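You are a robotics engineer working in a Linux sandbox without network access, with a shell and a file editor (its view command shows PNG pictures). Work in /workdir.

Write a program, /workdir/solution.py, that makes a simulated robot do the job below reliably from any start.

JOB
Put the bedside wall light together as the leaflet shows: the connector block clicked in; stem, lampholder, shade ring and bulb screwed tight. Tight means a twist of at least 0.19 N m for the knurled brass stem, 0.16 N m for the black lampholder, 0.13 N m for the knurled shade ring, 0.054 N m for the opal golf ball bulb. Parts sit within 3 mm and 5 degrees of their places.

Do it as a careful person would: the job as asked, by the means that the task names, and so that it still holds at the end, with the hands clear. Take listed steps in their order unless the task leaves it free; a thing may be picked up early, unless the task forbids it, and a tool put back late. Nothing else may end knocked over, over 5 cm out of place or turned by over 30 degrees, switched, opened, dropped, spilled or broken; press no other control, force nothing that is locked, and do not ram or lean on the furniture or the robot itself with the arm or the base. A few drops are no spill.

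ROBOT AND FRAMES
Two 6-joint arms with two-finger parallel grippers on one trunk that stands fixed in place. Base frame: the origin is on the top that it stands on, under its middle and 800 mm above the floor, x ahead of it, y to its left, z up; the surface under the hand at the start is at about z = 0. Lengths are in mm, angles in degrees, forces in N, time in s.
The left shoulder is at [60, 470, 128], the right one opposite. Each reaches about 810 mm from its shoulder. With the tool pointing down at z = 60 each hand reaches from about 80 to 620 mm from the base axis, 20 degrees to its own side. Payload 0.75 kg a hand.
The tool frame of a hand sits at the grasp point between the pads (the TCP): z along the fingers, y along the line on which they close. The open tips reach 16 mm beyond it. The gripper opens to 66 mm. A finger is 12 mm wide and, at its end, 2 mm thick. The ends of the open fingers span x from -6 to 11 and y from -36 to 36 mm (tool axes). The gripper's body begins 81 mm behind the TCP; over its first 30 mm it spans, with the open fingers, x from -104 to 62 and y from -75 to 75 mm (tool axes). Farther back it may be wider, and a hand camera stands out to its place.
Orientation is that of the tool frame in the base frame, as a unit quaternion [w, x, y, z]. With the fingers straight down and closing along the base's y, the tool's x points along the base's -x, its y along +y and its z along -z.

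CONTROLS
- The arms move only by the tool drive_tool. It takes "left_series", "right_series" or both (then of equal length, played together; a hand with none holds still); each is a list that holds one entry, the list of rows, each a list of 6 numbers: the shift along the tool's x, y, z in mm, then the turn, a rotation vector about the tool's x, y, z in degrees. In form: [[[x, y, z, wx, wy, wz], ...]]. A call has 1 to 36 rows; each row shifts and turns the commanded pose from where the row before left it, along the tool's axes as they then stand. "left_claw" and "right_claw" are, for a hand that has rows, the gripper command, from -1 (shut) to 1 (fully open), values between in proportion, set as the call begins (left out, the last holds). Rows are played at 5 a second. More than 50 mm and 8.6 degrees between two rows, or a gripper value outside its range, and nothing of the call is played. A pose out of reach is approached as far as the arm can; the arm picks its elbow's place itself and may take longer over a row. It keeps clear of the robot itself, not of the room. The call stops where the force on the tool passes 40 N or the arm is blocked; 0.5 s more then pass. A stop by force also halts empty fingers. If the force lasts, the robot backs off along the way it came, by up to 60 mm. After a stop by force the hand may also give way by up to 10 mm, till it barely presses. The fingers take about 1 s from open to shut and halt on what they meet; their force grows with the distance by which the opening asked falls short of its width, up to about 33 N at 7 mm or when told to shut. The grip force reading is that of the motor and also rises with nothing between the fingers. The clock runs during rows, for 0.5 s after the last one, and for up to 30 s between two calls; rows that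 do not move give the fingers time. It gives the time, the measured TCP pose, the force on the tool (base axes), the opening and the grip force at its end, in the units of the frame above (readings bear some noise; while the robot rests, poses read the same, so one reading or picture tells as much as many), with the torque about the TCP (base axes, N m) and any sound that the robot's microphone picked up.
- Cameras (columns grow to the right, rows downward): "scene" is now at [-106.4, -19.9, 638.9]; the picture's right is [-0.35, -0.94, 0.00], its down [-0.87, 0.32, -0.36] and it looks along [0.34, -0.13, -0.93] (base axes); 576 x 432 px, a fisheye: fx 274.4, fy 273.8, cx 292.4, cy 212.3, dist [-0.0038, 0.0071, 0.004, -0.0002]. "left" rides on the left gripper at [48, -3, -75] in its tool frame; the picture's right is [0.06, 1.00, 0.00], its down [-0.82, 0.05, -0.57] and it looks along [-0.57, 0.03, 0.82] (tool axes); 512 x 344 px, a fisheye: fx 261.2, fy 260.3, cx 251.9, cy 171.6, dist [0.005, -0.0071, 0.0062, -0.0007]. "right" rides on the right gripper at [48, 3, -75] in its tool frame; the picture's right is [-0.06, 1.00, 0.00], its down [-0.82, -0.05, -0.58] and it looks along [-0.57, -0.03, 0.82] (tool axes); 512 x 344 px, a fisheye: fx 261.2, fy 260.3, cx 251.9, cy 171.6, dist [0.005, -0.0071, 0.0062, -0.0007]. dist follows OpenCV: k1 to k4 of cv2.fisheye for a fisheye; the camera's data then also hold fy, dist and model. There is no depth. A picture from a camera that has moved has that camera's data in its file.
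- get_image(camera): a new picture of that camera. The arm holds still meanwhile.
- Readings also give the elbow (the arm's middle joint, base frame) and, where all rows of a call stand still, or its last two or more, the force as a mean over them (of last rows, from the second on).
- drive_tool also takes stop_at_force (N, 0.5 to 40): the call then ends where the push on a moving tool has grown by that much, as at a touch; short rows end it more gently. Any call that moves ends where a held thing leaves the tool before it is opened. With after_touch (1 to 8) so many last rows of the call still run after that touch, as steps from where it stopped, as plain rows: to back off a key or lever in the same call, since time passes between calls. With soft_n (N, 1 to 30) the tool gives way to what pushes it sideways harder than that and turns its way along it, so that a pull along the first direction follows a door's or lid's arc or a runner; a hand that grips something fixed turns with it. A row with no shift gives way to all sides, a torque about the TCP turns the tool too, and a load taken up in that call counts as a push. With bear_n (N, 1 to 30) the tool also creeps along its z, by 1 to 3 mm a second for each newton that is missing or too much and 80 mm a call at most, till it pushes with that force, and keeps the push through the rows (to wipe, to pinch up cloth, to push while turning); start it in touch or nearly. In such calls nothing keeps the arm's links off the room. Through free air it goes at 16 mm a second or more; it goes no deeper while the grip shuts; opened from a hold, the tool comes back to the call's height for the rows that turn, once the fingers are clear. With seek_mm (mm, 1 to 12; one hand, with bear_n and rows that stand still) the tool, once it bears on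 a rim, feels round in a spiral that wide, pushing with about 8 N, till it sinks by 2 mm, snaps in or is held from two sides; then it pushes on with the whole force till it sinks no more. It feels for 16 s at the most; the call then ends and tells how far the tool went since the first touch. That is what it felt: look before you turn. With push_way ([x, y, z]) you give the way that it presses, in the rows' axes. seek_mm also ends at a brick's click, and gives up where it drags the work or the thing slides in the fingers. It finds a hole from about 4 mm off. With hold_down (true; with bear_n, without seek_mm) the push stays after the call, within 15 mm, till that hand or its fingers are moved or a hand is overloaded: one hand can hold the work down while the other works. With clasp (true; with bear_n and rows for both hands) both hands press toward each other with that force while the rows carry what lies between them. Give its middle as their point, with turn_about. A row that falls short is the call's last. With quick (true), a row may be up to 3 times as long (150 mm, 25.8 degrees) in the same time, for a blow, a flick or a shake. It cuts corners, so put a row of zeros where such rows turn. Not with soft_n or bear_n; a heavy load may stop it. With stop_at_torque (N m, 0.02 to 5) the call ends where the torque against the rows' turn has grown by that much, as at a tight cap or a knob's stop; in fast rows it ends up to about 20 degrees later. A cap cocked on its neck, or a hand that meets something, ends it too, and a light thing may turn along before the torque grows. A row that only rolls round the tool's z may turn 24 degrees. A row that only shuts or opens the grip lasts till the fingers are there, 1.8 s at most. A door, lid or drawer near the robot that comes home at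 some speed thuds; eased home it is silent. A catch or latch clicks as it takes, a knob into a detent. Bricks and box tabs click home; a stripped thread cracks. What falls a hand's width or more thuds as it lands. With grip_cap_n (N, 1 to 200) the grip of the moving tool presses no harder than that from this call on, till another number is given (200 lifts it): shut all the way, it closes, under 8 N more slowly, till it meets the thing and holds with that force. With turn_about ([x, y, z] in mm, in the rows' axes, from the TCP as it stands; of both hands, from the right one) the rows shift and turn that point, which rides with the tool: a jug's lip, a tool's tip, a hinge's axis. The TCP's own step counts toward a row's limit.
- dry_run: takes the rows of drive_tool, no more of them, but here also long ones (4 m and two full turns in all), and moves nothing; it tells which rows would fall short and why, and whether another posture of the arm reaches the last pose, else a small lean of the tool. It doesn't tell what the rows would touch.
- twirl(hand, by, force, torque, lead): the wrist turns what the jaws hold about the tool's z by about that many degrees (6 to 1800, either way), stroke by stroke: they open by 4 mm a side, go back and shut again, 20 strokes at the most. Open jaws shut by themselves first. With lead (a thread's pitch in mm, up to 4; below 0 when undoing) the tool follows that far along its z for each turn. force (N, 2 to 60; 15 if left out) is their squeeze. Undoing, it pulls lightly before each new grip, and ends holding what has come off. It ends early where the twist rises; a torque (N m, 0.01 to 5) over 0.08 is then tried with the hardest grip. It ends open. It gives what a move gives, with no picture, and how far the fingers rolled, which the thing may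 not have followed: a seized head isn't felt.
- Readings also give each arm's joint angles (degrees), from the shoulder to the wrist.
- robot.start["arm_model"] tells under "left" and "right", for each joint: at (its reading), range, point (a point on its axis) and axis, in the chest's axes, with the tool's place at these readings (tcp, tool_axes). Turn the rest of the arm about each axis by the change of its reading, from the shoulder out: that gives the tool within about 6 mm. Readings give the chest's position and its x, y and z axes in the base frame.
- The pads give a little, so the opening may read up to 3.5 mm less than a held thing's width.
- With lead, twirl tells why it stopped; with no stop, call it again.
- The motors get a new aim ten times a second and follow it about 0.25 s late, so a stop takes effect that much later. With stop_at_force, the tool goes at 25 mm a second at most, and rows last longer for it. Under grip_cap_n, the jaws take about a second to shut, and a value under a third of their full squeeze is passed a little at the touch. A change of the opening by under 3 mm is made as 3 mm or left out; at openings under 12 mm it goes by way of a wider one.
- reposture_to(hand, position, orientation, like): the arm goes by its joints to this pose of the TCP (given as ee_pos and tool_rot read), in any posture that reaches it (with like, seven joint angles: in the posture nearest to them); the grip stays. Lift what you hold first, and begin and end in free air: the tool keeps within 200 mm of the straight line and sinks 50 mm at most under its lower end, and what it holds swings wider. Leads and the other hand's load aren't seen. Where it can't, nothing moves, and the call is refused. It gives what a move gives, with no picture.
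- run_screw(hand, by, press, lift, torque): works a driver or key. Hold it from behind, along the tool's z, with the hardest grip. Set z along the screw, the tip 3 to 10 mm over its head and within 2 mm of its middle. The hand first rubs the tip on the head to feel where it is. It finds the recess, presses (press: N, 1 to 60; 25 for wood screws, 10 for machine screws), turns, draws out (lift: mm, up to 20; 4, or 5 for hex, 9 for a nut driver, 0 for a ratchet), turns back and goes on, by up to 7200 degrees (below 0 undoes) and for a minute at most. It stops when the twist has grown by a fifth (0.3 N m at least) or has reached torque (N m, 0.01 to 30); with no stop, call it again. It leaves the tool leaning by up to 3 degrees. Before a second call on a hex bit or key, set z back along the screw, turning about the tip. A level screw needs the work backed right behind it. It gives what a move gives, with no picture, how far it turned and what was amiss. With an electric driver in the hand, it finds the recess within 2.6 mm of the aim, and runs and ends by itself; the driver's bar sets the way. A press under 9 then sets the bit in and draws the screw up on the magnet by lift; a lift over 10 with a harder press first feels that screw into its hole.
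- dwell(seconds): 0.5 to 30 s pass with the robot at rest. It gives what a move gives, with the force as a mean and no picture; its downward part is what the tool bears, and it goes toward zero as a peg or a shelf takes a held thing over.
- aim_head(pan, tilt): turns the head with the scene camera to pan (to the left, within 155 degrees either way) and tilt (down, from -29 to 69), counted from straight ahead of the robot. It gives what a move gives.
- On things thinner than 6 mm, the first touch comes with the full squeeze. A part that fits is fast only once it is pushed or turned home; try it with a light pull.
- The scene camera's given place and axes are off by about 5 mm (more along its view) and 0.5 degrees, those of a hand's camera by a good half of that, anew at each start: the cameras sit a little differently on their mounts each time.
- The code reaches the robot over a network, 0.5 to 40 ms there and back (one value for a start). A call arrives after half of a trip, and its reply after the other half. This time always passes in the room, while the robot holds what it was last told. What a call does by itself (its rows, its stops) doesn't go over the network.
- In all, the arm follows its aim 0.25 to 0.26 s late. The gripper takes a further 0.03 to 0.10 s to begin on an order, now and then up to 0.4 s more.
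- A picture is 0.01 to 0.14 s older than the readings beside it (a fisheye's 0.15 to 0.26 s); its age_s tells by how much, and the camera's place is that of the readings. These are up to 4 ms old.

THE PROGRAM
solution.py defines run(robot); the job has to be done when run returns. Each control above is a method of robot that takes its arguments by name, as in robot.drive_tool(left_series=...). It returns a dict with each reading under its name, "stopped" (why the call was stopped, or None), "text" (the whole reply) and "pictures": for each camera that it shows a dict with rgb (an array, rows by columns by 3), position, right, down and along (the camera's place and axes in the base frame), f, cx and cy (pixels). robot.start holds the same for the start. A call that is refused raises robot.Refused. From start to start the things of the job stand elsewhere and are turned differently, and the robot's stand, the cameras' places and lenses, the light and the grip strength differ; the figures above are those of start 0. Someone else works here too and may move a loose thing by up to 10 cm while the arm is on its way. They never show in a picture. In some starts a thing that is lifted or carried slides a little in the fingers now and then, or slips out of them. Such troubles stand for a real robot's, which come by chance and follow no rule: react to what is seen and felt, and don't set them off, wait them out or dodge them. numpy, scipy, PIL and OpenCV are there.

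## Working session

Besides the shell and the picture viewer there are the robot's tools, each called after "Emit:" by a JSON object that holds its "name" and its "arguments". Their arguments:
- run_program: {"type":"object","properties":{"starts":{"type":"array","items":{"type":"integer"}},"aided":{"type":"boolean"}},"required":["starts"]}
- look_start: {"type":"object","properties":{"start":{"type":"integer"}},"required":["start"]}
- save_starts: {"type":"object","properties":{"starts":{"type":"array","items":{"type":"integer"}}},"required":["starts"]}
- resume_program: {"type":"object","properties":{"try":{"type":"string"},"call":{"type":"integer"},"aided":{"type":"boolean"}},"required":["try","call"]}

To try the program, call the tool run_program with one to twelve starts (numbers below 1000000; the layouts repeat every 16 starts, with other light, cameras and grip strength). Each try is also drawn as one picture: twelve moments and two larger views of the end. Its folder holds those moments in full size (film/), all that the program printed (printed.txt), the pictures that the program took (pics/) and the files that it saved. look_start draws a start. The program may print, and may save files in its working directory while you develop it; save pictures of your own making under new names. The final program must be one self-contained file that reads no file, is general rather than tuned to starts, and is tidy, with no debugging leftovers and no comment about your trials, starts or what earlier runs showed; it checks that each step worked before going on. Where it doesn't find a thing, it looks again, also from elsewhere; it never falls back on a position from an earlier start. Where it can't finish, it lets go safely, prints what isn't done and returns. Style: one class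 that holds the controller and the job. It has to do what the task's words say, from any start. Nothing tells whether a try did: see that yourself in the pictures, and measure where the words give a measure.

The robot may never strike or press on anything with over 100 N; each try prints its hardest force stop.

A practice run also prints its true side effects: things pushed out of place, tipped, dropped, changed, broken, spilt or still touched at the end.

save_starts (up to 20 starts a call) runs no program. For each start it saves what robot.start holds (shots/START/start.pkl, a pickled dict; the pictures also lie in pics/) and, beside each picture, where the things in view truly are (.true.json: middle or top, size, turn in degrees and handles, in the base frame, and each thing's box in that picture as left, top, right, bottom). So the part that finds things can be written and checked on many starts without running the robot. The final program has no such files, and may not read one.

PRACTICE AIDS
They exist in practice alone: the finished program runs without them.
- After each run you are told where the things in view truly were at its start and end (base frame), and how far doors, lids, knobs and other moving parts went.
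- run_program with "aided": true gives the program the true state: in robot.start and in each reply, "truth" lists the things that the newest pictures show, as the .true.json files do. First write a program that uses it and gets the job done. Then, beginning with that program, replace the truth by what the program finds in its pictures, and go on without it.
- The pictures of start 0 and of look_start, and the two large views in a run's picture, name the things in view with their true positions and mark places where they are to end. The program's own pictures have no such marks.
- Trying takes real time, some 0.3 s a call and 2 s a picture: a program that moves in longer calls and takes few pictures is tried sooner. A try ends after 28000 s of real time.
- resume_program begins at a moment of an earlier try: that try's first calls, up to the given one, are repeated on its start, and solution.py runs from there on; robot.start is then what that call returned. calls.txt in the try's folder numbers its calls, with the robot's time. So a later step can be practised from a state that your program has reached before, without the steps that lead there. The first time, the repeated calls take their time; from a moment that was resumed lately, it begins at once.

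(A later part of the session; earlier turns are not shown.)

```bash
cd /workdir; cat src/g_search.py src/m_motion.py
```

```text
# --------------------------------------------------------------- searching

TABLE_TONES = np.array([.42, .15, .12])


def on_board(x, y, margin=0.):
    return (np.abs(x) < 140 - margin) & (np.abs(y) < 360 - margin)


def floor_pixels(picture, centre, half, spacing, height):
    """The pixels of a grid on a level plane; half counts its steps to each side of the centre."""
    x, y = np.mgrid[-half[0]:half[0] + 1, -half[1]:half[1] + 1] * spacing
    return project(picture, apply(inv(picture.pose), np.dstack([x + centre[0], y + centre[1], 0 * x + height])))


def cast(points, eye, centre, half, spacing, height):
    """The shape that a body covers on that grid, as seen from the eye."""
    points, half = points[points[:, 2] < eye[2] - 20], np.array(half)
    at = eye[:2] + (points[:, :2] - eye[:2]) * (eye[2] - height) / (eye[2] - points[:, 2:])
    at = np.rint((at - centre) / spacing).astype(int) + half
    shape = np.zeros(2 * half + 1, np.uint8)
    shape[tuple(at[np.all((at >= 0) & (at <= 2 * half), 1)].T)] = 1
    return cv2.morphologyEx(shape, cv2.MORPH_CLOSE, np.ones((3, 3), np.uint8))


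def mat_tones(picture):
    """The tones of the mat, the least red thing on the board; where it is out of sight, the table tells them."""
    x, y = np.mgrid[-200:141:8, -560:381:8].reshape(2, -1)
    mat, table = on_board(x, y, 8) & ((np.abs(x) > 60) | (np.abs(y) > 95)), ~on_board(x, y, -20)
    pixels = project(picture, apply(inv(picture.pose), np.c_[x, y, MAT_TOP * mat]))
    tones, seen = sample(picture.tones, pixels), shown(picture, pixels)
    if np.sum(mat & seen) < 150 and np.any(table & seen):
        return np.median(tones[table & seen], 0) - TABLE_TONES
    tones = tones[mat & seen if np.any(mat & seen) else mat]
    return np.median(tones[np.abs(tones[:, 1] - np.sort(tones[:, 1])[len(tones) // 4]) < .03], 0)


def tint_of(picture, colour):
    """How much each pixel looks like the colour, from -1 to 1; zero where the robot hides it."""
    limits = np.array(colour.limits, np.float32)
    sums = (picture.tones - np.float32(mat_tones(picture))) @ limits[:, :3].T + limits[:, 3]
    return np.clip(sums.min(-1), -1, 1) * (picture.hidden == 0)


def tint_view(picture, part, tint, known, *grid):
    """The tint on a level grid, but for what the known points cover."""
    pixels = floor_pixels(picture, *grid)
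    view = sample(tint, pixels) * shown(picture, pixels)
    if part.colour is RUDDY:
        view = cv2.morphologyEx(view, cv2.MORPH_CLOSE, np.ones((int(8 / grid[2]) | 1,) * 2, np.uint8))
    covered = cv2.dilate(cast(known, picture.pose[:3, 3], *grid), None, iterations=round(2.5 / grid[2]))
    return np.where(covered > 0, np.minimum(view, 0), view)


def patches(picture, part, tint, known, centre, half):
    """The middles and half widths of the patches of the part's colour that are about large enough."""
    spacing, height = 2.5, 24
    half = (np.array(half) / spacing).astype(int)
    view = np.uint8(tint_view(picture, part, tint, known, centre, half, spacing, height) > 0)
    stats = cv2.connectedComponentsWithStats(cv2.morphologyEx(view, cv2.MORPH_OPEN, np.ones((3, 3), np.uint8)))[2][1:]
    return [(np.r_[centre + spacing * (box[1::-1] + box[3:1:-1] / 2 - half), height], spacing * box[2:4].max() / 2)
            for box in stats if .2 < box[4] * (spacing / part.radius) ** 2 < 20 and box[2:4].max() * spacing < 260]


def slopes_of(image):
    return np.dstack(np.gradient(cv2.GaussianBlur(image, (0, 0), 1.2)))


def poses_on(picture, part, tint, known, centre, ground, reach):
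    """The poses near the centre, best first, in which the part fills a patch of its colour to its outline."""
    spacing, height, eye = np.clip(part.radius / 20, 1.2, 3), ground + 12, picture.pose[:3, 3]
    half, steps = int((1.6 * part.radius + 6) / spacing), int(reach / spacing)
    grid = centre, [half + steps] * 2, spacing, height
    view, pixels = np.maximum(tint_view(picture, part, tint, known, *grid), -.4), floor_pixels(picture, *grid)
    slopes = slopes_of(sample(picture.tones, pixels) @ np.float32(part.colour.look[:3]))
    slopes *= (shown(picture, pixels) / (np.linalg.norm(slopes, axis=-1) + .015))[..., None]
    found = []
    for rest in part.rests + part.odd:
        yaws = range(0, 360, 15) if any(rest) else range(0, 180, 6)
        for yaw in [0] if part.round and rest[1] % 180 == 0 else yaws:
            T = resting(part, rest, yaw, *centre, ground)
            body = np.float32(cast(apply(T, part.skin), eye, centre, [half] * 2, spacing, height))
            rim, outline = cv2.dilate(body, None, iterations=int(5 / spacing) + 1) - body, slopes_of(body)
            fills = (cv2.matchTemplate(view, body / (body.sum() + 1), cv2.TM_CCORR)
                     - cv2.matchTemplate(np.maximum(view, 0), rim / (rim.sum() + 1), cv2.TM_CCORR))
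            outline /= np.linalg.norm(outline, axis=-1).sum() + 1
            scores = .35 * fills + .65 * cv2.matchTemplate(slopes, outline, cv2.TM_CCORR)
            at = np.array(np.unravel_index(np.argmax(scores), scores.shape))
            found.append(Record(score=scores.max(), rest=rest, yaw=yaw, pose=shift(*(at - steps) * spacing) @ T))
    return sorted(found, key=lambda f: -f.score)


def fit_part(part, pictures, T, spread, others, reaches=(5, 3, 2, 2), pivot=None):
    """Fits a part's pose, which is near T, to pictures; others are the bodies that may hide it."""
    pivot = apply(T, part.middle) if pivot is None else pivot

    def sight(i, picture):
        view, slip = inv(picture.pose), slice(6 + 3 * i, 9 + 3 * i)
        return (picture, part.solids, lambda x: view @ shift(*x[slip]) @ nudged(T, pivot, x),
                [(solids, view @ place) for solids, place in others])

    slips = [.4] * 3 * len(pictures) if len(pictures) > 1 else []
    fit = fit_edges([sight(*numbered) for numbered in enumerate(pictures)], np.r_[spread, slips], reaches)
    fit.pose = nudged(T, pivot, fit.x)
    return fit


def reaimed(part, pictures, fit, others, widest):
    """A ball fits whichever way its part points, so other ways are tried, up to the widest angle from the fit's."""
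    ball, fits = apply(fit.pose, part.ball * UP), []
    for angle in range(22, widest + 1, 22) if part.ball and len(pictures) > 1 else ():
        for way in np.linspace(0, 360, int(16.4 * np.sin(np.radians(angle))) + 1, False):
            T = nudged(fit.pose, ball, np.r_[0, 0, 0, fit.pose[:3, :3] @ rot((0, 0, way))[:, 0] * angle])
            fits.append(fit_part(part, pictures, T, (3, 3, 3, 10, 10, 10), others, (7, 4, 2, 2), ball))
    return max([fit] + fits, key=lambda f: f.merit + 8 * (f is fit))


def fit_held(part, pictures, grip, others):
    """Fits a held part's pose in the tool's frame: near where it was, or else where it has slid to."""
    if part.watched:
        pivot, fit = PINCH, fit_part(part, pictures, grip, (1.5, 1, 1.5, 3, 4, 2), others, (8, 5, 3, 2, 2), PINCH)
    else:
        pivot, fit = None, fit_part(part, pictures, grip, (.8, .3, .15, .4, 1, .5), others, (3, 2, 2))
    if fit.share < .8:
        spread = (3, 1, 3, 3, 6, 2) if part.watched else (3, .5, 3, 1, 6, 1)
        slid = max((fit_part(part, pictures, nudged(grip, PINCH, x), spread, others, (7, 5, 3, 2, 2), pivot)
                    for x in SLIDES), key=lambda f: f.support)
        if slid.share > fit.share + .15 and slid.support > fit.support + 4:
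            fit = slid
    return reaimed(part, pictures, fit, others, 45)


def search(picture, part, known, others, grounds, near=None):
    """The places where the picture seems to show the part, best first: anywhere, or near a point.

    known holds points of other things of its colour, others are the bodies that may hide
    it, and grounds(x, y) is the height of what it would lie on.
    """
    tint, eye, found = tint_of(picture, part.colour), picture.pose[:3, 3], []
    if near is None:
        places = patches(picture, part, tint, known, (-10, -90), (185, 470))
    else:
        places = patches(picture, part, tint, known, near[:2], [part.radius + 110] * 2)
        places = [(near, part.radius)] + [place for place in places if np.linalg.norm(place[0] - near) > 25]
    for point, extent in places:
        for ground in (COVER_TOP, PLATE_TOP, MAT_TOP, 0):
            middle = (eye + (point - eye) * (eye[2] - ground - 12) / (eye[2] - point[2]))[:2]
            if grounds(*middle) >= ground:
                break
        close = np.linalg.norm(eye - point) < 400
        guesses, fits = poses_on(picture, part, tint, known, middle, ground, 14 + max(0, extent - part.radius / 2)), []
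        for guess in guesses:
            taken = [f.guess for f in fits if f.guess.rest == guess.rest]
            if guess.score > max(.2, guesses[0].score - .2) and len(taken) < 3 \
                    and all(abs(wrap(guess.yaw - other.yaw, 360 if part.round else 180)) > 40 for other in taken):
                spread = LOOSELY if close else (4, 4, 1, 2, 2, 10)
                fit = fit_part(part, [picture], guess.pose, spread, others, (6, 4, 3, 2) if close else (2, 1.5))
                fit.guess, fit.score = guess, (fit.share + guess.score) / 2
                fit.score -= (guess.rest in part.odd) * (.04 if close else .25)
                fits.append(fit)
        found += sorted(fits, key=lambda f: -f.score)[:1]
    return sorted(found, key=lambda f: -f.score)


def find_pattress(picture):
    """The likeliest pose of the bench in the base's frame, by the redness of oak, mat and table."""
    picture.pose, centre, spacing = picture.given, (330, 0), 4
    view = sample(picture.tones[..., 1], floor_pixels(picture, centre, (85, 130), spacing, 28))
    view = np.clip(view - np.median(view), -.3, .3)
    x, y = np.mgrid[-30:31, -42:43] * spacing
    found = []
    for yaw in range(-45, 46, 3):
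        u, v, _ = np.abs(np.dstack([x, y, 0 * x]) @ rot((0, 0, yaw))).transpose(2, 0, 1)
        shape = .37 * ((u < 45) & (v < 80)) - .22 * ((u < 23) & (v < 55))
        scores = cv2.matchTemplate(view, np.float32(shape), cv2.TM_CCOEFF_NORMED)
        at = np.array(np.unravel_index(np.argmax(scores), scores.shape))
        found.append((scores.max(), yaw, *(centre + spacing * (at - (55, 88)))))
    _, yaw, x, y = max(found)
    T = shift(x, y) @ turn(z=yaw)
    fit = fit_edges([(picture, BENCH[:3], lambda x: inv(picture.pose) @ T @ twist(x), ())],
                    (8, 8, .5, .1, .1, 3), (6, 4, 3, 2, 2))
    return T @ shift(*fit.x[:2]) @ turn(z=fit.x[5]) if fit.share > .5 else None


def clip_contrast(picture, side):
    """How clearly two clips show on one half of the plate, as a list that is empty where they are hidden."""
    total = 0.
    for y in CLIPS:
        pixels = floor_pixels(picture, (0, side * y), (10, 8), .5, PLATE_TOP + 1)
        if not shown(picture, pixels).all():
            return []
        across = sample(picture.tones[..., 0], pixels).mean(0)
        total += np.ptp(across - np.linspace(across[0], across[-1], len(across)))
    return [total]


def demand(condition, trouble):
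    """Breaks off the present step unless the condition holds."""
    if not condition:
        raise RuntimeError(trouble)


class Fitter:
    """Puts the wall light together."""

    def __init__(self, robot):
        self.robot = robot
        self.arms = [make_arm(robot.start, hand) for hand in ('left', 'right')]
        self.parts = make_parts()
        self.block, self.cover, _, _, _, self.shade, _, _ = self.parts
        self.scenery, self.landmarks, self.sounds = [], BENCH, []
        self.note(robot.start)

    # -------------------------------------------------------------- motion

    def note(self, reply):
        self.reply = reply
        self.sounds.append(str(reply.get('heard', '')))
        for arm in self.arms:
            arm.q = read_joints(arm, reply)
            arm.opening, arm.force = reply[arm.hand + '_opening'], np.array(reply[arm.hand + '_wrist_force'])
            arm.twist = -np.dot(reply[arm.hand + '_moment'], read_pose(reply, arm.hand)[:3, 2])

    def send(self, arm, commands, opening=None, **options):
        """Plays commands for the joints as rows for the tool; tells whether all were played."""
        arm.parked = False
        for first in range(0, len(commands), 36):
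            aims = [forward(arm, q)[0] for q in [arm.command] + commands[first:first + 36]]
            call = {arm.hand + '_series': [[untwist(inv(a) @ b).round(5).tolist() for a, b in zip(aims, aims[1:])]]}
            if opening is not None:
                call[arm.hand + '_claw'] = float(np.clip(opening / 33 - 1, -1, 1))
            self.note(self.robot.drive_tool(**call, **options))
            if self.reply['stopped']:
                arm.command = arm.q.copy()
                return False
            arm.command = commands[first:first + 36][-1]
        return True

    def follow(self, arm, path, speed=1., still=1, free=True, **options):
        """Leads the joints along a path of angles, commanding each ahead by its lag."""
        ways, here, commands = play_of(arm, arm.q, arm.command), arm.q, []
        for q in paced(arm, [arm.q] + list(path), speed):
            ways = np.clip(ways + (q - here) / .04, -1, 1)
            last, ahead, here = (commands or [arm.command])[-1], q - lag(arm, q, ways), q
            commands += paced(arm, [last, ahead], 1.55, ease=False)
        done = self.send(arm, commands + commands[-1:] * still, **options)
        if done and free:
            ways = np.where(np.abs(ways) == 1, ways, play_of(arm, arm.q, arm.command))
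            arm.command = arm.command + .7 * (arm.q - lag(arm, arm.q, ways) - arm.command)
        return done

    def tool(self, arm):
        return true_tool(arm, arm.q)

    def other(self, arm):
        return self.arms[arm is self.arms[0]]

    def bodies(self, but=None):
        return [(part.solids, part.pose) for part in self.parts if part.pose is not None and part is not but]

    def obstacles(self, arm, but=None):
        return self.scenery + self.bodies(but) + [(MAST, true_base(arm, arm.faults))]

    def bulk(self, arm):
        return [cluster(arm_balls(arm, arm.q, hand_balls(arm.opening)[::3]))], np.eye(4)

    def clearance(self, arm, path, bodies, hand):
        return gap(np.vstack([arm_balls(arm, q, hand) for q in path]), bodies)

    def route(self, arm, goal):
        """A free path to the goal: the straight one, or else a higher one, or one with the arm drawn in."""
        hand, bodies = hand_balls(arm.opening), self.obstacles(arm, arm.held) + [self.bulk(self.other(arm))]
        if arm.held:
            hand = np.vstack([hand, move_balls(arm.grip, arm.held.balls)])
        ends = [arm.q, goal]
        wanted = min(12, self.clearance(arm, ends, bodies, hand) - 1.5)

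        def raised(q, height):
            lifted = motor_angles(arm, shift(z=height) @ true_tool(arm, q)) if height else q
            return lifted if slack(arm, lifted) > -5 and abs(lifted - q).max() < 90 else q - (0, height / 8, 0, 0, 0, 0)

        def level(height):
            return [raised(q, max(0, height - true_tool(arm, q)[2, 3])) for q in ends]

        def folded(q, share):
            return q + share * (arm.home - q) * (0, 1, 1, 1, 1, 0)

        vias = [level(height) for height in (0, 90, 120, 160, 200, 250, 290)]
        vias += [[a, folded(a, share), folded(b, share), b] for share in (.3, .6, 1) for a, b in vias[::2]]
        found = []
        for via in vias:
            found.append((self.clearance(arm, paced(arm, [arm.q] + via + [goal], .6, ease=False), bodies, hand), via))
            if found[-1][0] > wanted:
                break
        room, via = max(found, key=lambda f: f[0])
        demand(room > min(wanted, 4) - 2, 'the arm has no free way')
        return via + [goal]

    def travel(self, arm, goal):
        if not self.other(arm).held:
            self.park(self.other(arm))
        demand(self.follow(arm, self.route(arm, goal), .8 if arm.held else 1.3), 'the arm was stopped on its way')

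    def park(self, arm):
        if not arm.parked:
            demand(self.follow(arm, self.route(arm, arm.home), 1.4), 'the arm was stopped on its way back')
            arm.parked = True

    def slide(self, arm, goal, speed=.3, **options):
        """Moves the tool straight to a pose."""
        path = line(arm, self.tool(arm), goal)
        demand(slack(arm, path[-1]) > -4 and np.abs(np.diff([arm.q] + path, axis=0)).max() < 30, 'out of reach')
        return self.follow(arm, path, speed, **options)

    def settle(self, arm, goal, within=.7, tries=6, point=(0, 0, 0)):
        """Corrects the tool's pose till a point that rides with it is where the goal has it."""
        for _ in range(tries):
            miss = apply(self.tool(arm), point) - apply(goal, point)
            if np.linalg.norm(miss * (1, 1, .5)) < within and angle_between(self.tool(arm)[:3, 0], goal[:3, 0]) < 1.5:
                break
            demand(self.slide(arm, goal, .4), 'the hand met something')

    def roll(self, arm, angle, pace, still=0, **options):
        """Rolls the hand clockwise, or back, to an angle of the wrist, by so many degrees a row."""
        goal = np.r_[arm.command[:5], arm.sense * angle]
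        rows = int(abs(goal[5] - arm.command[5]) / pace) + 1
        return self.send(arm, list(np.linspace(arm.command, goal, rows + 1)[1:]) + [goal] * still, **options)

    def spread(self, arm, opening):
        self.send(arm, [arm.command] * 4, opening, grip_cap_n=200)

    def shut(self, arm, squeeze):
        """Shuts the fingers, and waits till they press."""
        self.send(arm, [arm.command] * (8 if squeeze >= 8 else 12), 0, grip_cap_n=squeeze)
        for _ in range(4):
            if self.reply[arm.hand + '_grasp_force'] < .6 * min(squeeze, 20):
                self.send(arm, [arm.command] * 3)
```

```bash
cd /workdir; cat src/n_look.py src/o_handle.py
```

```text
    # -------------------------------------------------------------- seeing

    def aim_head(self, pan, tilt):
        self.note(self.robot.aim_head(pan=pan, tilt=tilt))
        self.note(self.robot.dwell(seconds=.5))

    def overview(self):
        """A picture from the head, with the arms out of its way."""
        for arm in self.arms:
            self.park(arm)
        picture = develop(self.robot.get_image(camera='scene')['pictures']['scene'])
        picture.pose = self.arms[0].base @ picture.given
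        for arm in self.arms:
            hide_balls(picture, arm_balls(arm, arm.q, hand_balls(66)))
        if self.scenery:
            view = inv(picture.pose)
            others = [(solids, view @ T) for solids, T in self.bodies()]
            fit = fit_edges([(picture, BENCH[:3], lambda x: view @ twist(x), others)], (6, 6, 6, .5, .5, 1), (4, 3, 2, 2))
            picture.pose = inv(twist(fit.x)) @ picture.pose
        return picture

    def snap(self, arm):
        """A picture from a hand, with the place that it was taken from."""
        picture = develop(self.robot.get_image(camera=arm.hand)['pictures'][arm.hand])
        picture.arm, picture.q = arm, backward(arm, picture.given @ inv(arm.mount))
        hide_fingers(picture, true_mount(arm), arm.opening)
        if arm.held:
            arm.held.pose = true_tool(arm, picture.q) @ arm.grip
        sight_lamp(arm, picture, self.landmarks, self.bodies() + [(FIXTURES, np.eye(4))])
        return picture

    def viewpoint(self, arm, point, distance, yaws=range(-180, 180, 30), tilts=(0, 15, 30, 45), unlike=(),
                  across=False, slope=None):
        """The handiest free posture in which the hand's camera sees the point past the fingers, or None.

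        unlike holds the places of earlier views that this one is to differ from; across asks
        for a low view across the pattress, in which the lamp stands out against the mat; slope
        is the wanted angle between the view and the vertical.
        """
        toward = heading(apply(arm.base, arm.shoulder) - point)
        hand, bodies, choices = hand_balls(66), self.obstacles(arm), []
        bodies += [self.bulk(other) for other in self.arms if other.held]
        for yaw, tilt, lean in product(yaws, tilts, toward + np.array((0, -30, 30) if across else (0,))):
            T = turn(z=lean) @ turn(y=tilt) @ turn(z=yaw - lean) @ pose(R=DOWN)
            T[:3, 3] = point - apply(T @ arm.mount, distance * unit((0, -.35, 1)))
            q, eye = motor_angles(arm, T), apply(T, arm.mount[:3, 3])
            if slack(arm, q) > 3:
                alike = sum(max(0, 45 - angle_between(eye - point, place - point)) for place in unlike)
                awkward = tilt / 12 + abs(q[5] - arm.q[5]) / 70 + abs(q[3]) / 40
                sideways = min(.8, abs(eye[0] - point[0]) / (eye[2] - point[2])) if across else 0
                steep = 0 if slope is None else abs(angle_between(eye - point, UP) - slope)
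                choices.append((awkward + alike / 4 + steep / 3 - 10 * sideways, len(choices), q, eye))
        screens = [body for body in bodies if gap(np.r_[point, 0][None], [body]) > 18 and hasattr(body[0][0], 'edges')]
        for _, _, q, eye in sorted(choices):
            if self.clearance(arm, [q], bodies, hand) > 15 \
                    and in_sight(point[None] - eye, [(solids, shift(*-eye) @ T) for solids, T in screens])[0]:
                return q
        return None

    def look_at(self, point, distance, arm=None, **options):
        """A picture of a point from the given arm, or else from the nearest one that can take it."""
        nearest = sorted(self.arms, key=lambda a: np.linalg.norm(apply(a.base, a.shoulder) - point) + 120 * a.parked)
        for scale, arm in product((1, 1.25, 1.6), [arm] if arm else nearest):
            q = self.viewpoint(arm, np.array(point, float), scale * distance, **options)
            if q is not None:
                self.travel(arm, q)
                return self.snap(arm)
        return None

    def find_bench(self):
        """Draws the arms in, and finds the pattress on its board with the head's camera."""
        for arm in self.arms:
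            demand(self.follow(arm, [np.r_[arm.q[0], arm.home[1:5], arm.q[5]]], 1.3, opening=66), 'an arm is blocked')
        for pan, tilt in ((0, 60), (-25, 55), (25, 55), (0, 45)):
            self.aim_head(pan, tilt)
            bench = find_pattress(self.overview())
            if bench is not None:
                break
        demand(bench is not None, 'the pattress is nowhere to be seen')
        for arm in self.arms:
            arm.base = inv(bench)
        self.scenery = KEEP_OUT + [(BENCH + FIXTURES, np.eye(4))]

    def learn_arms(self):
        """Looks at the pattress from several sides, which tells how each arm differs from its readings."""
        clips = {-1: [0], 1: [0]}
        for arm in self.arms[::-1]:
            views = [(0, (15, 30, 45)), (-70, (0, 10, 20, 35)), (70, (30, 40)), (140, (10, 25, 40)), (30, (45, 35)),
                     (90, (0, 10, 20, 35)), (-30, (40, 50)), (-110, (20, 35)), (110, (45, 55)), (50, (15, 25))]
            for yaw, tilts in views:
                picture = self.look_at((0, 0, PLATE_TOP), 190, arm, yaws=[-arm.side * yaw], tilts=tilts)
                for side in clips if picture and len(arm.sightings) > 1 else ():
                    clips[side] += clip_contrast(picture, side)
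                if len(arm.sightings) >= 6:
                    break
            demand(len(arm.sightings) >= 4, f'the {arm.hand} hand can not make out the pattress')
        self.block.seat[1, 3] *= max(clips, key=lambda side: np.mean(clips[side]))
        self.landmarks = BENCH[1:]

    def track_lamp(self, arm):
        """Makes sure that the arm has seen the lamp since it was last touched."""
        for count, yaws in enumerate((range(-180, 180, 30), (60, 90, 120), (-60, -90, -120), (-30, 0, 30))):
            if not arm.sighted and self.shade.fitted and count % 2 == 0:
                self.look_at((0, 0, 140), 140, arm, yaws=yaws, slope=25)
            if not arm.sighted:
                self.look_at((0, 55 * arm.side, 32), 170, arm, yaws=yaws, tilts=(15, 30, 45, 60))
            if arm.sighted:
                return
            loosen(arm, 2.5)
        raise RuntimeError('the pattress can not be made out')

    def touched(self):
        for arm in self.arms:
            if arm.sightings:
                loosen(arm, 1.5)

    def ground(self, x, y):
        """The height of what a thing at x, y would lie on."""
        if self.cover.fitted and abs(x) < 28 and abs(y) < 60:
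            return COVER_TOP
        return PLATE_TOP if abs(x) < 42 and abs(y) < 77 else MAT_TOP * on_board(x, y)

    def search(self, picture, part, near=None, settled=None):
        """Where a picture seems to show a part; settled are the parts whose poses are to be trusted."""
        settled = [p for p in (self.parts if settled is None else settled) if p is not part and p.pose is not None]
        known = [NIPPLE.skin(1.5)] + [apply(p.pose, p.skin) for p in settled if p.colour is part.colour]
        others = [(p.solids, p.pose) for p in settled] + [([PATTRESS], np.eye(4))]
        return search(picture, part, np.vstack(known), others, self.ground, near)

    def survey(self):
        """Looks where the loose parts lie; one that doesn't show keeps the place where it was last seen."""
        picture, settled = self.overview(), [part for part in self.parts if part.fitted]
        for large in (True, False):
            loose = [part for part in self.parts if not part.fitted and (part.radius > 50) == large]
            finds = [(fit, part) for part in loose for fit in self.search(picture, part, settled=settled)]
            for part in loose:
                part.leads = []
            for fit, part in sorted(finds, key=lambda find: -find[0].score):
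                middle = apply(fit.pose, part.middle)
                if fit.score > .35 and all(np.linalg.norm(middle - apply(p.pose, p.middle)) > 22 for p in settled):
                    part.leads.append(middle)
                    if len(part.leads) == 1 and fit.score > .56:
                        part.pose = fit.pose
                        settled.append(part)

    def screens(self, part):
        return self.bodies(part) + [([PATTRESS], np.eye(4))]

    def fit_part(self, part, pictures, T, spread, reaches=(5, 3, 2, 2)):
        return fit_part(part, pictures, T, spread, self.screens(part), reaches)

    def locate(self, part, near):
        """Looks for a part near a point from two sides, and measures its pose; tells whether it is there."""
        distance, pictures = 125 + part.radius, []
        for _ in range(4):
            picture = self.look_at(near, distance, unlike=[picture.pose[:3, 3] for picture in pictures])
            finds = self.search(picture, part, near) if picture else []
            guesses = [fit.pose for fit in finds[:2] if fit.score > .45]
            if part.pose is not None and picture and np.linalg.norm(apply(part.pose, part.middle) - near) < 20:
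                guesses += [fit.pose for fit in [self.fit_part(part, [picture], part.pose, LOOSELY)] if fit.share > .5]
            if not guesses:
                return False
            pictures, near = pictures[-1:] + [picture], apply(guesses[0], part.middle)
            fit = max((self.fit_part(part, pictures, T, LOOSELY) for T in guesses), key=lambda f: f.share)
            fit = reaimed(part, pictures, fit, self.screens(part), 180)
            part.pose, near = fit.pose, apply(fit.pose, part.middle) if fit.share > .55 else near
            if len(pictures) == 2 and fit.share > .55:
                part.pose = self.steadied(part, fit.pose)
                self.measure_neighbours(part, pictures)
                return True
        return False

    def steadied(self, part, T):
        """A measured pose, made exact where the part stands on the board."""
        if tilt_of(T) < 4 and abs(T[2, 3] - MAT_TOP) < 2.5 and on_board(*T[:2, 3], 8):
            middle = apply(T, part.middle)
            return pose((*middle[:2], (T[2, 3] + MAT_TOP) / 2), swing(T[:3, 2], UP) @ T[:3, :3])
        return squared(part, T)

    def measure_neighbours(self, part, pictures):
        for other in self.parts:
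            if other is not part and not other.fitted and other.pose is not None \
                    and np.linalg.norm(other.pose[:3, 3] - part.pose[:3, 3]) < part.radius + other.radius + 50:
                fit = self.fit_part(other, pictures, other.pose, (4, 4, 2, 3, 3, 8), (6, 4, 3, 2))
                if fit.share > .55 and fit.support > 25:
                    other.pose = fit.pose

    def find(self, part):
        """Finds a part: where it was left, else where the head sees it, else by going over the bench."""
        if part.leads is None and self.locate(part, apply(part.pose, part.middle)):
            return
        self.survey()
        places = part.leads[:3] + ([] if part.pose is None else [apply(part.pose, part.middle)])
        for i, near in enumerate(places):
            if all(np.linalg.norm(near - earlier) > 40 for earlier in places[:i]) and self.locate(part, near):
                return
        part.pose = None
        if self.inspect(part):
            return
        for y, x in product((-470, -320, -160, 0, 160, 310), (70, -90)):
            picture = self.look_at((x, y, 20), 250)
            for fit in self.search(picture, part)[:2] if picture else ():
                if fit.score > .5 and self.locate(part, apply(fit.pose, part.middle)):
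                    return
        raise RuntimeError('it is nowhere to be seen')

    def look_on(self, arm):
        """A picture of what one hand holds from the other hand, which stays where it is if it is out already."""
        part, other = arm.held, self.other(arm)
        picture = self.snap(other) if not other.parked else \
            self.look_at(part.pose[:3, 3], 125 + part.radius, other, tilts=(20, 35, 50, 65), slope=part.watched)
        demand(picture, 'the other hand can not watch it')
        hide_fingers(picture, inv(self.tool(arm)) @ picture.pose, arm.opening, 4)
        return picture

    def measure_held(self, arm, watched=False):
        """Finds how the held part sits in the fingers; the shade, which they show edge-on, only when watched."""
        part, fit = arm.held, None
        part.pose = self.tool(arm) @ arm.grip
        pictures = ([] if part is self.shade else [self.snap(arm)]) + ([self.look_on(arm)] if watched else [])
        if pictures:
            view = inv(self.tool(arm))
            fit = fit_held(part, [altered(picture, pose=view @ picture.pose) for picture in pictures], arm.grip,
                           [(solids, view @ T) for solids, T in self.bodies(part)])
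            demand(fit.share > .25 or fit.count < 12, 'it has slid in the fingers')
            part.pose, arm.grip = inv(view) @ fit.pose, fit.pose
        return fit

    # ------------------------------------------------------------ planning

    def best_spin(self, move, part, T, rise):
        """How awkward it is at best to have the hand on the part at T, and the part's pose spun to suit."""
        arm, choices, best = move.arm, [], (np.inf, None)
        for spin in part.spins:
            tool, path = T @ spin @ move.hold.tool, []
            steps = (tool, tool @ shift(z=-BACK), shift(z=rise) @ tool, tool @ shift(z=-BACK / 2))
            askew = abs(abs(tool[2, 1]) - move.hold.slant)
            for step in steps if tool[2, 2] < .1 and askew < .6 else ():
                q = motor_angles(arm, step)
                if slack(arm, q) < 1 or abs(q[3]) > 100 or abs(q[5]) > 165 or path and np.abs(q - path[0]).max() > 40:
                    break
                path.append(q)
            if len(path) == len(steps):
                cramped = max(0, 15 - min(slack(arm, q) for q in path))
                cost = cramped / 4 + abs(path[0][3]) / 45 + abs(path[0][5]) / 120 + 6 * askew
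                choices.append((cost, len(choices), path, T @ spin))
        hand, bodies = hand_balls(move.opening), self.obstacles(arm, part)
        tips = np.r_[np.linalg.norm(hand[:, :3], axis=1) < move.opening / 2 + 18, np.zeros(10, bool)]
        for cost, _, path, spun in sorted(choices):
            if cost < best[0]:
                balls = np.array([arm_balls(arm, q, hand) for q in path])
                near, far = gap(np.vstack(balls[:, tips]), bodies, 8), gap(np.vstack(balls[:, ~tips]), bodies, 20)
                if near > 1 and far > 3:
                    best = min(best, (cost + (8 - near) / 4 + (20 - far) / 6, spun), key=lambda b: b[0])
        return best

    def moves(self, holds, gape=GAPE):
        return [Record(arm=arm, hold=hold, opening=min(hold.width + gape, 66), cost=hold.cost, poses=[])
                for arm, hold in product(self.arms, holds)]

    def narrow(self, moves, part, T, rise=LIFT):
        """Those of the moves, best first, whose hold also serves with the part at T."""
        kept = []
        for move in moves:
            cost, spun = self.best_spin(move, part, T, rise)
            if spun is not None:
                kept.append(altered(move, cost=move.cost + cost, poses=move.poses + [spun]))
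        return sorted(kept, key=lambda move: move.cost)

    def free_places(self, part, rests):
        """Poses on the board with room round them, the nearest to the lamp's near side first."""
        bodies = self.bodies(part) + [(BENCH[1:] + FIXTURES, np.eye(4))]
        places = sorted(product((-105, -85, -50, 0, 50, 90), range(-300, 301, 25)),
                        key=lambda p: np.hypot(p[0] + 105, .6 * (p[1] - self.arms[0].base[1, 3])))
        for (x, y), rest in product(places, rests):
            for yaw in (90, 0, 180, 270) if any(rest) else (90,):
                T = resting(part, rest, yaw, x, y, MAT_TOP)
                balls = move_balls(T, part.balls)
                if on_board(*balls[:, :2].T, 12).all() and gap(balls, bodies) > 20:
                    yield T

    def choose_move(self, part):
        """The next move for a part: onto the lamp, or else to a place from where that can be done."""
        fitters = self.narrow(self.moves(part.holds), part, part.seat, part.entry + HOVER)
        demand(fitters, 'no hand can bring it to its seat')
        for move in self.narrow(fitters, part, part.pose)[:1]:
            return altered(move, start=move.poses[1], end=move.poses[0], final=True)
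        lying = [rest for rest in part.rests + part.odd if any(rest) and 180 not in rest][:1]
        for gape in (GAPE, GAPE / 2):
            takers, found = self.narrow(self.moves(part.holds + part.spare, gape), part, part.pose)[:8], []
            for rests, ready in ((part.rests[:1], True), (lying, False)) if takers else ():
                for T in islice(self.free_places(part, rests), 60):
                    later = self.narrow(fitters[:4], part, T) if ready else fitters
                    found += [altered(move, cost=move.cost + later[0].cost)
                              for move in (self.narrow(takers, part, T)[:1] if later else ())]
                    if len(found) >= 6:
                        break
                if found:
                    move = min(found, key=lambda move: move.cost)
                    return altered(move, start=move.poses[0], end=move.poses[1], final=False)
        raise RuntimeError('no hand can take it from where it lies')

    # ------------------------------------------------------------ handling

    def holding(self, arm):
        return -4 < arm.opening - arm.width < 2 and arm.opening > .8

    def check_hold(self, arm, moved=True):
        if not self.holding(arm):
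            arm.held = None
            raise RuntimeError('it slipped out of the fingers')
        demand(moved, 'the hand met something')

    def confirm(self, arm, part, start):
        """Checks from close by that the part still lies at start, and gives that pose more exactly."""
        fit = self.fit_part(part, [self.snap(arm)], start, (3, 3, .2, .7, .7, 4), (6, 4, 3, 2))
        moved = np.linalg.norm(fit.x[:3])
        demand((fit.share > .4 or fit.count < 15) and moved < 6 and abs(fit.x[5]) < 8, 'it has been moved')
        part.pose = fit.pose
        return fit.pose, moved

    def pick(self, part, move):
        """Takes the part, lifts it, and measures how it sits in the fingers."""
        arm, hold, start = move.arm, move.hold, move.start
        self.travel(arm, motor_angles(arm, start @ hold.tool @ shift(z=-BACK)))
        start, _ = self.confirm(arm, part, start)
        above = shift(z=-min(BACK, np.ptp(apply(inv(hold.tool), part.skin)[:, 2]), 24))
        for _ in range(4):
            self.settle(arm, start @ hold.tool @ above, 1.2)
            start, moved = self.confirm(arm, part, start)
            if moved < 1.5:
                break
        demand(moved < 1.5, 'it does not lie still')
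        tool = start @ hold.tool
        if move.opening < 63:
            self.spread(arm, move.opening)
        for goal, within in ((shift(z=.7) @ tool, 6), (tool, 3)):
            demand(self.slide(arm, goal, .15), 'the fingers met something')
            demand(np.linalg.norm(self.tool(arm)[:3, 3] - tool[:3, 3]) < within, 'the fingers met something')
        self.settle(arm, tool, .9, 4)
        self.shut(arm, part.squeeze)
        arm.width = hold.width
        demand(self.holding(arm), 'the fingers missed it')
        arm.held, arm.grip = part, inv(self.tool(arm)) @ start
        arm.grip = shift(y=-apply(arm.grip, inv(start)[:3] @ np.r_[tool[:3, 3], 1])[1]) @ arm.grip
        rise = max(LIFT, part.seat[2, 3] + part.entry + HOVER - start[2, 3]) if self.on_lamp(part) else LIFT
        self.check_hold(arm, self.slide(arm, shift(z=rise) @ self.tool(arm), .25))
        self.measure_held(arm)

    def carry(self, arm, T):
        """Brings the held part near a pose, and measures it there."""
        goal = motor_angles(arm, T @ inv(arm.grip))
        demand(slack(arm, goal) > -2, 'it sits badly in the fingers')
        self.park(self.other(arm))
        self.check_hold(arm, self.follow(arm, self.route(arm, goal), .8))
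        self.measure_held(arm)

    def hover(self, arm, T, within=.8):
        """Brings the held part's foot exactly to a pose."""
        self.settle(arm, T @ inv(arm.grip), within, 5, arm.grip[:3, 3])
        self.check_hold(arm)

    def lower(self, arm, T):
        """Lowers the held part toward a pose, and gives the pose that it gets to."""
        self.check_hold(arm, self.slide(arm, T @ inv(arm.grip), .1, free=False, still=2))
        arm.held.pose = self.tool(arm) @ arm.grip
        return arm.held.pose

    def release(self, arm, gape=GAPE):
        """Stops pressing, and opens the fingers."""
        self.follow(arm, [arm.q], free=False)
        self.spread(arm, min(arm.width + gape, 66))
        arm.held = None

    def withdraw(self, arm):
        """Draws the empty hand back along its fingers, or else upward."""
        for goal in (self.tool(arm) @ shift(z=-BACK), shift(z=BACK) @ self.tool(arm)):
            if slack(arm, motor_angles(arm, goal)) > -4:
                self.slide(arm, goal)
                break
        self.spread(arm, 66)

    def put_down(self, arm, T):
        part = arm.held
        self.carry(arm, shift(z=LIFT) @ T)
        self.hover(arm, shift(z=6) @ T, 1.5)
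        self.lower(arm, shift(z=-1.5) @ T)
        self.release(arm)
        self.withdraw(arm)
        part.pose, part.leads = pose(np.r_[part.pose[:2, 3], T[2, 3]], T[:3, :3]), None
```

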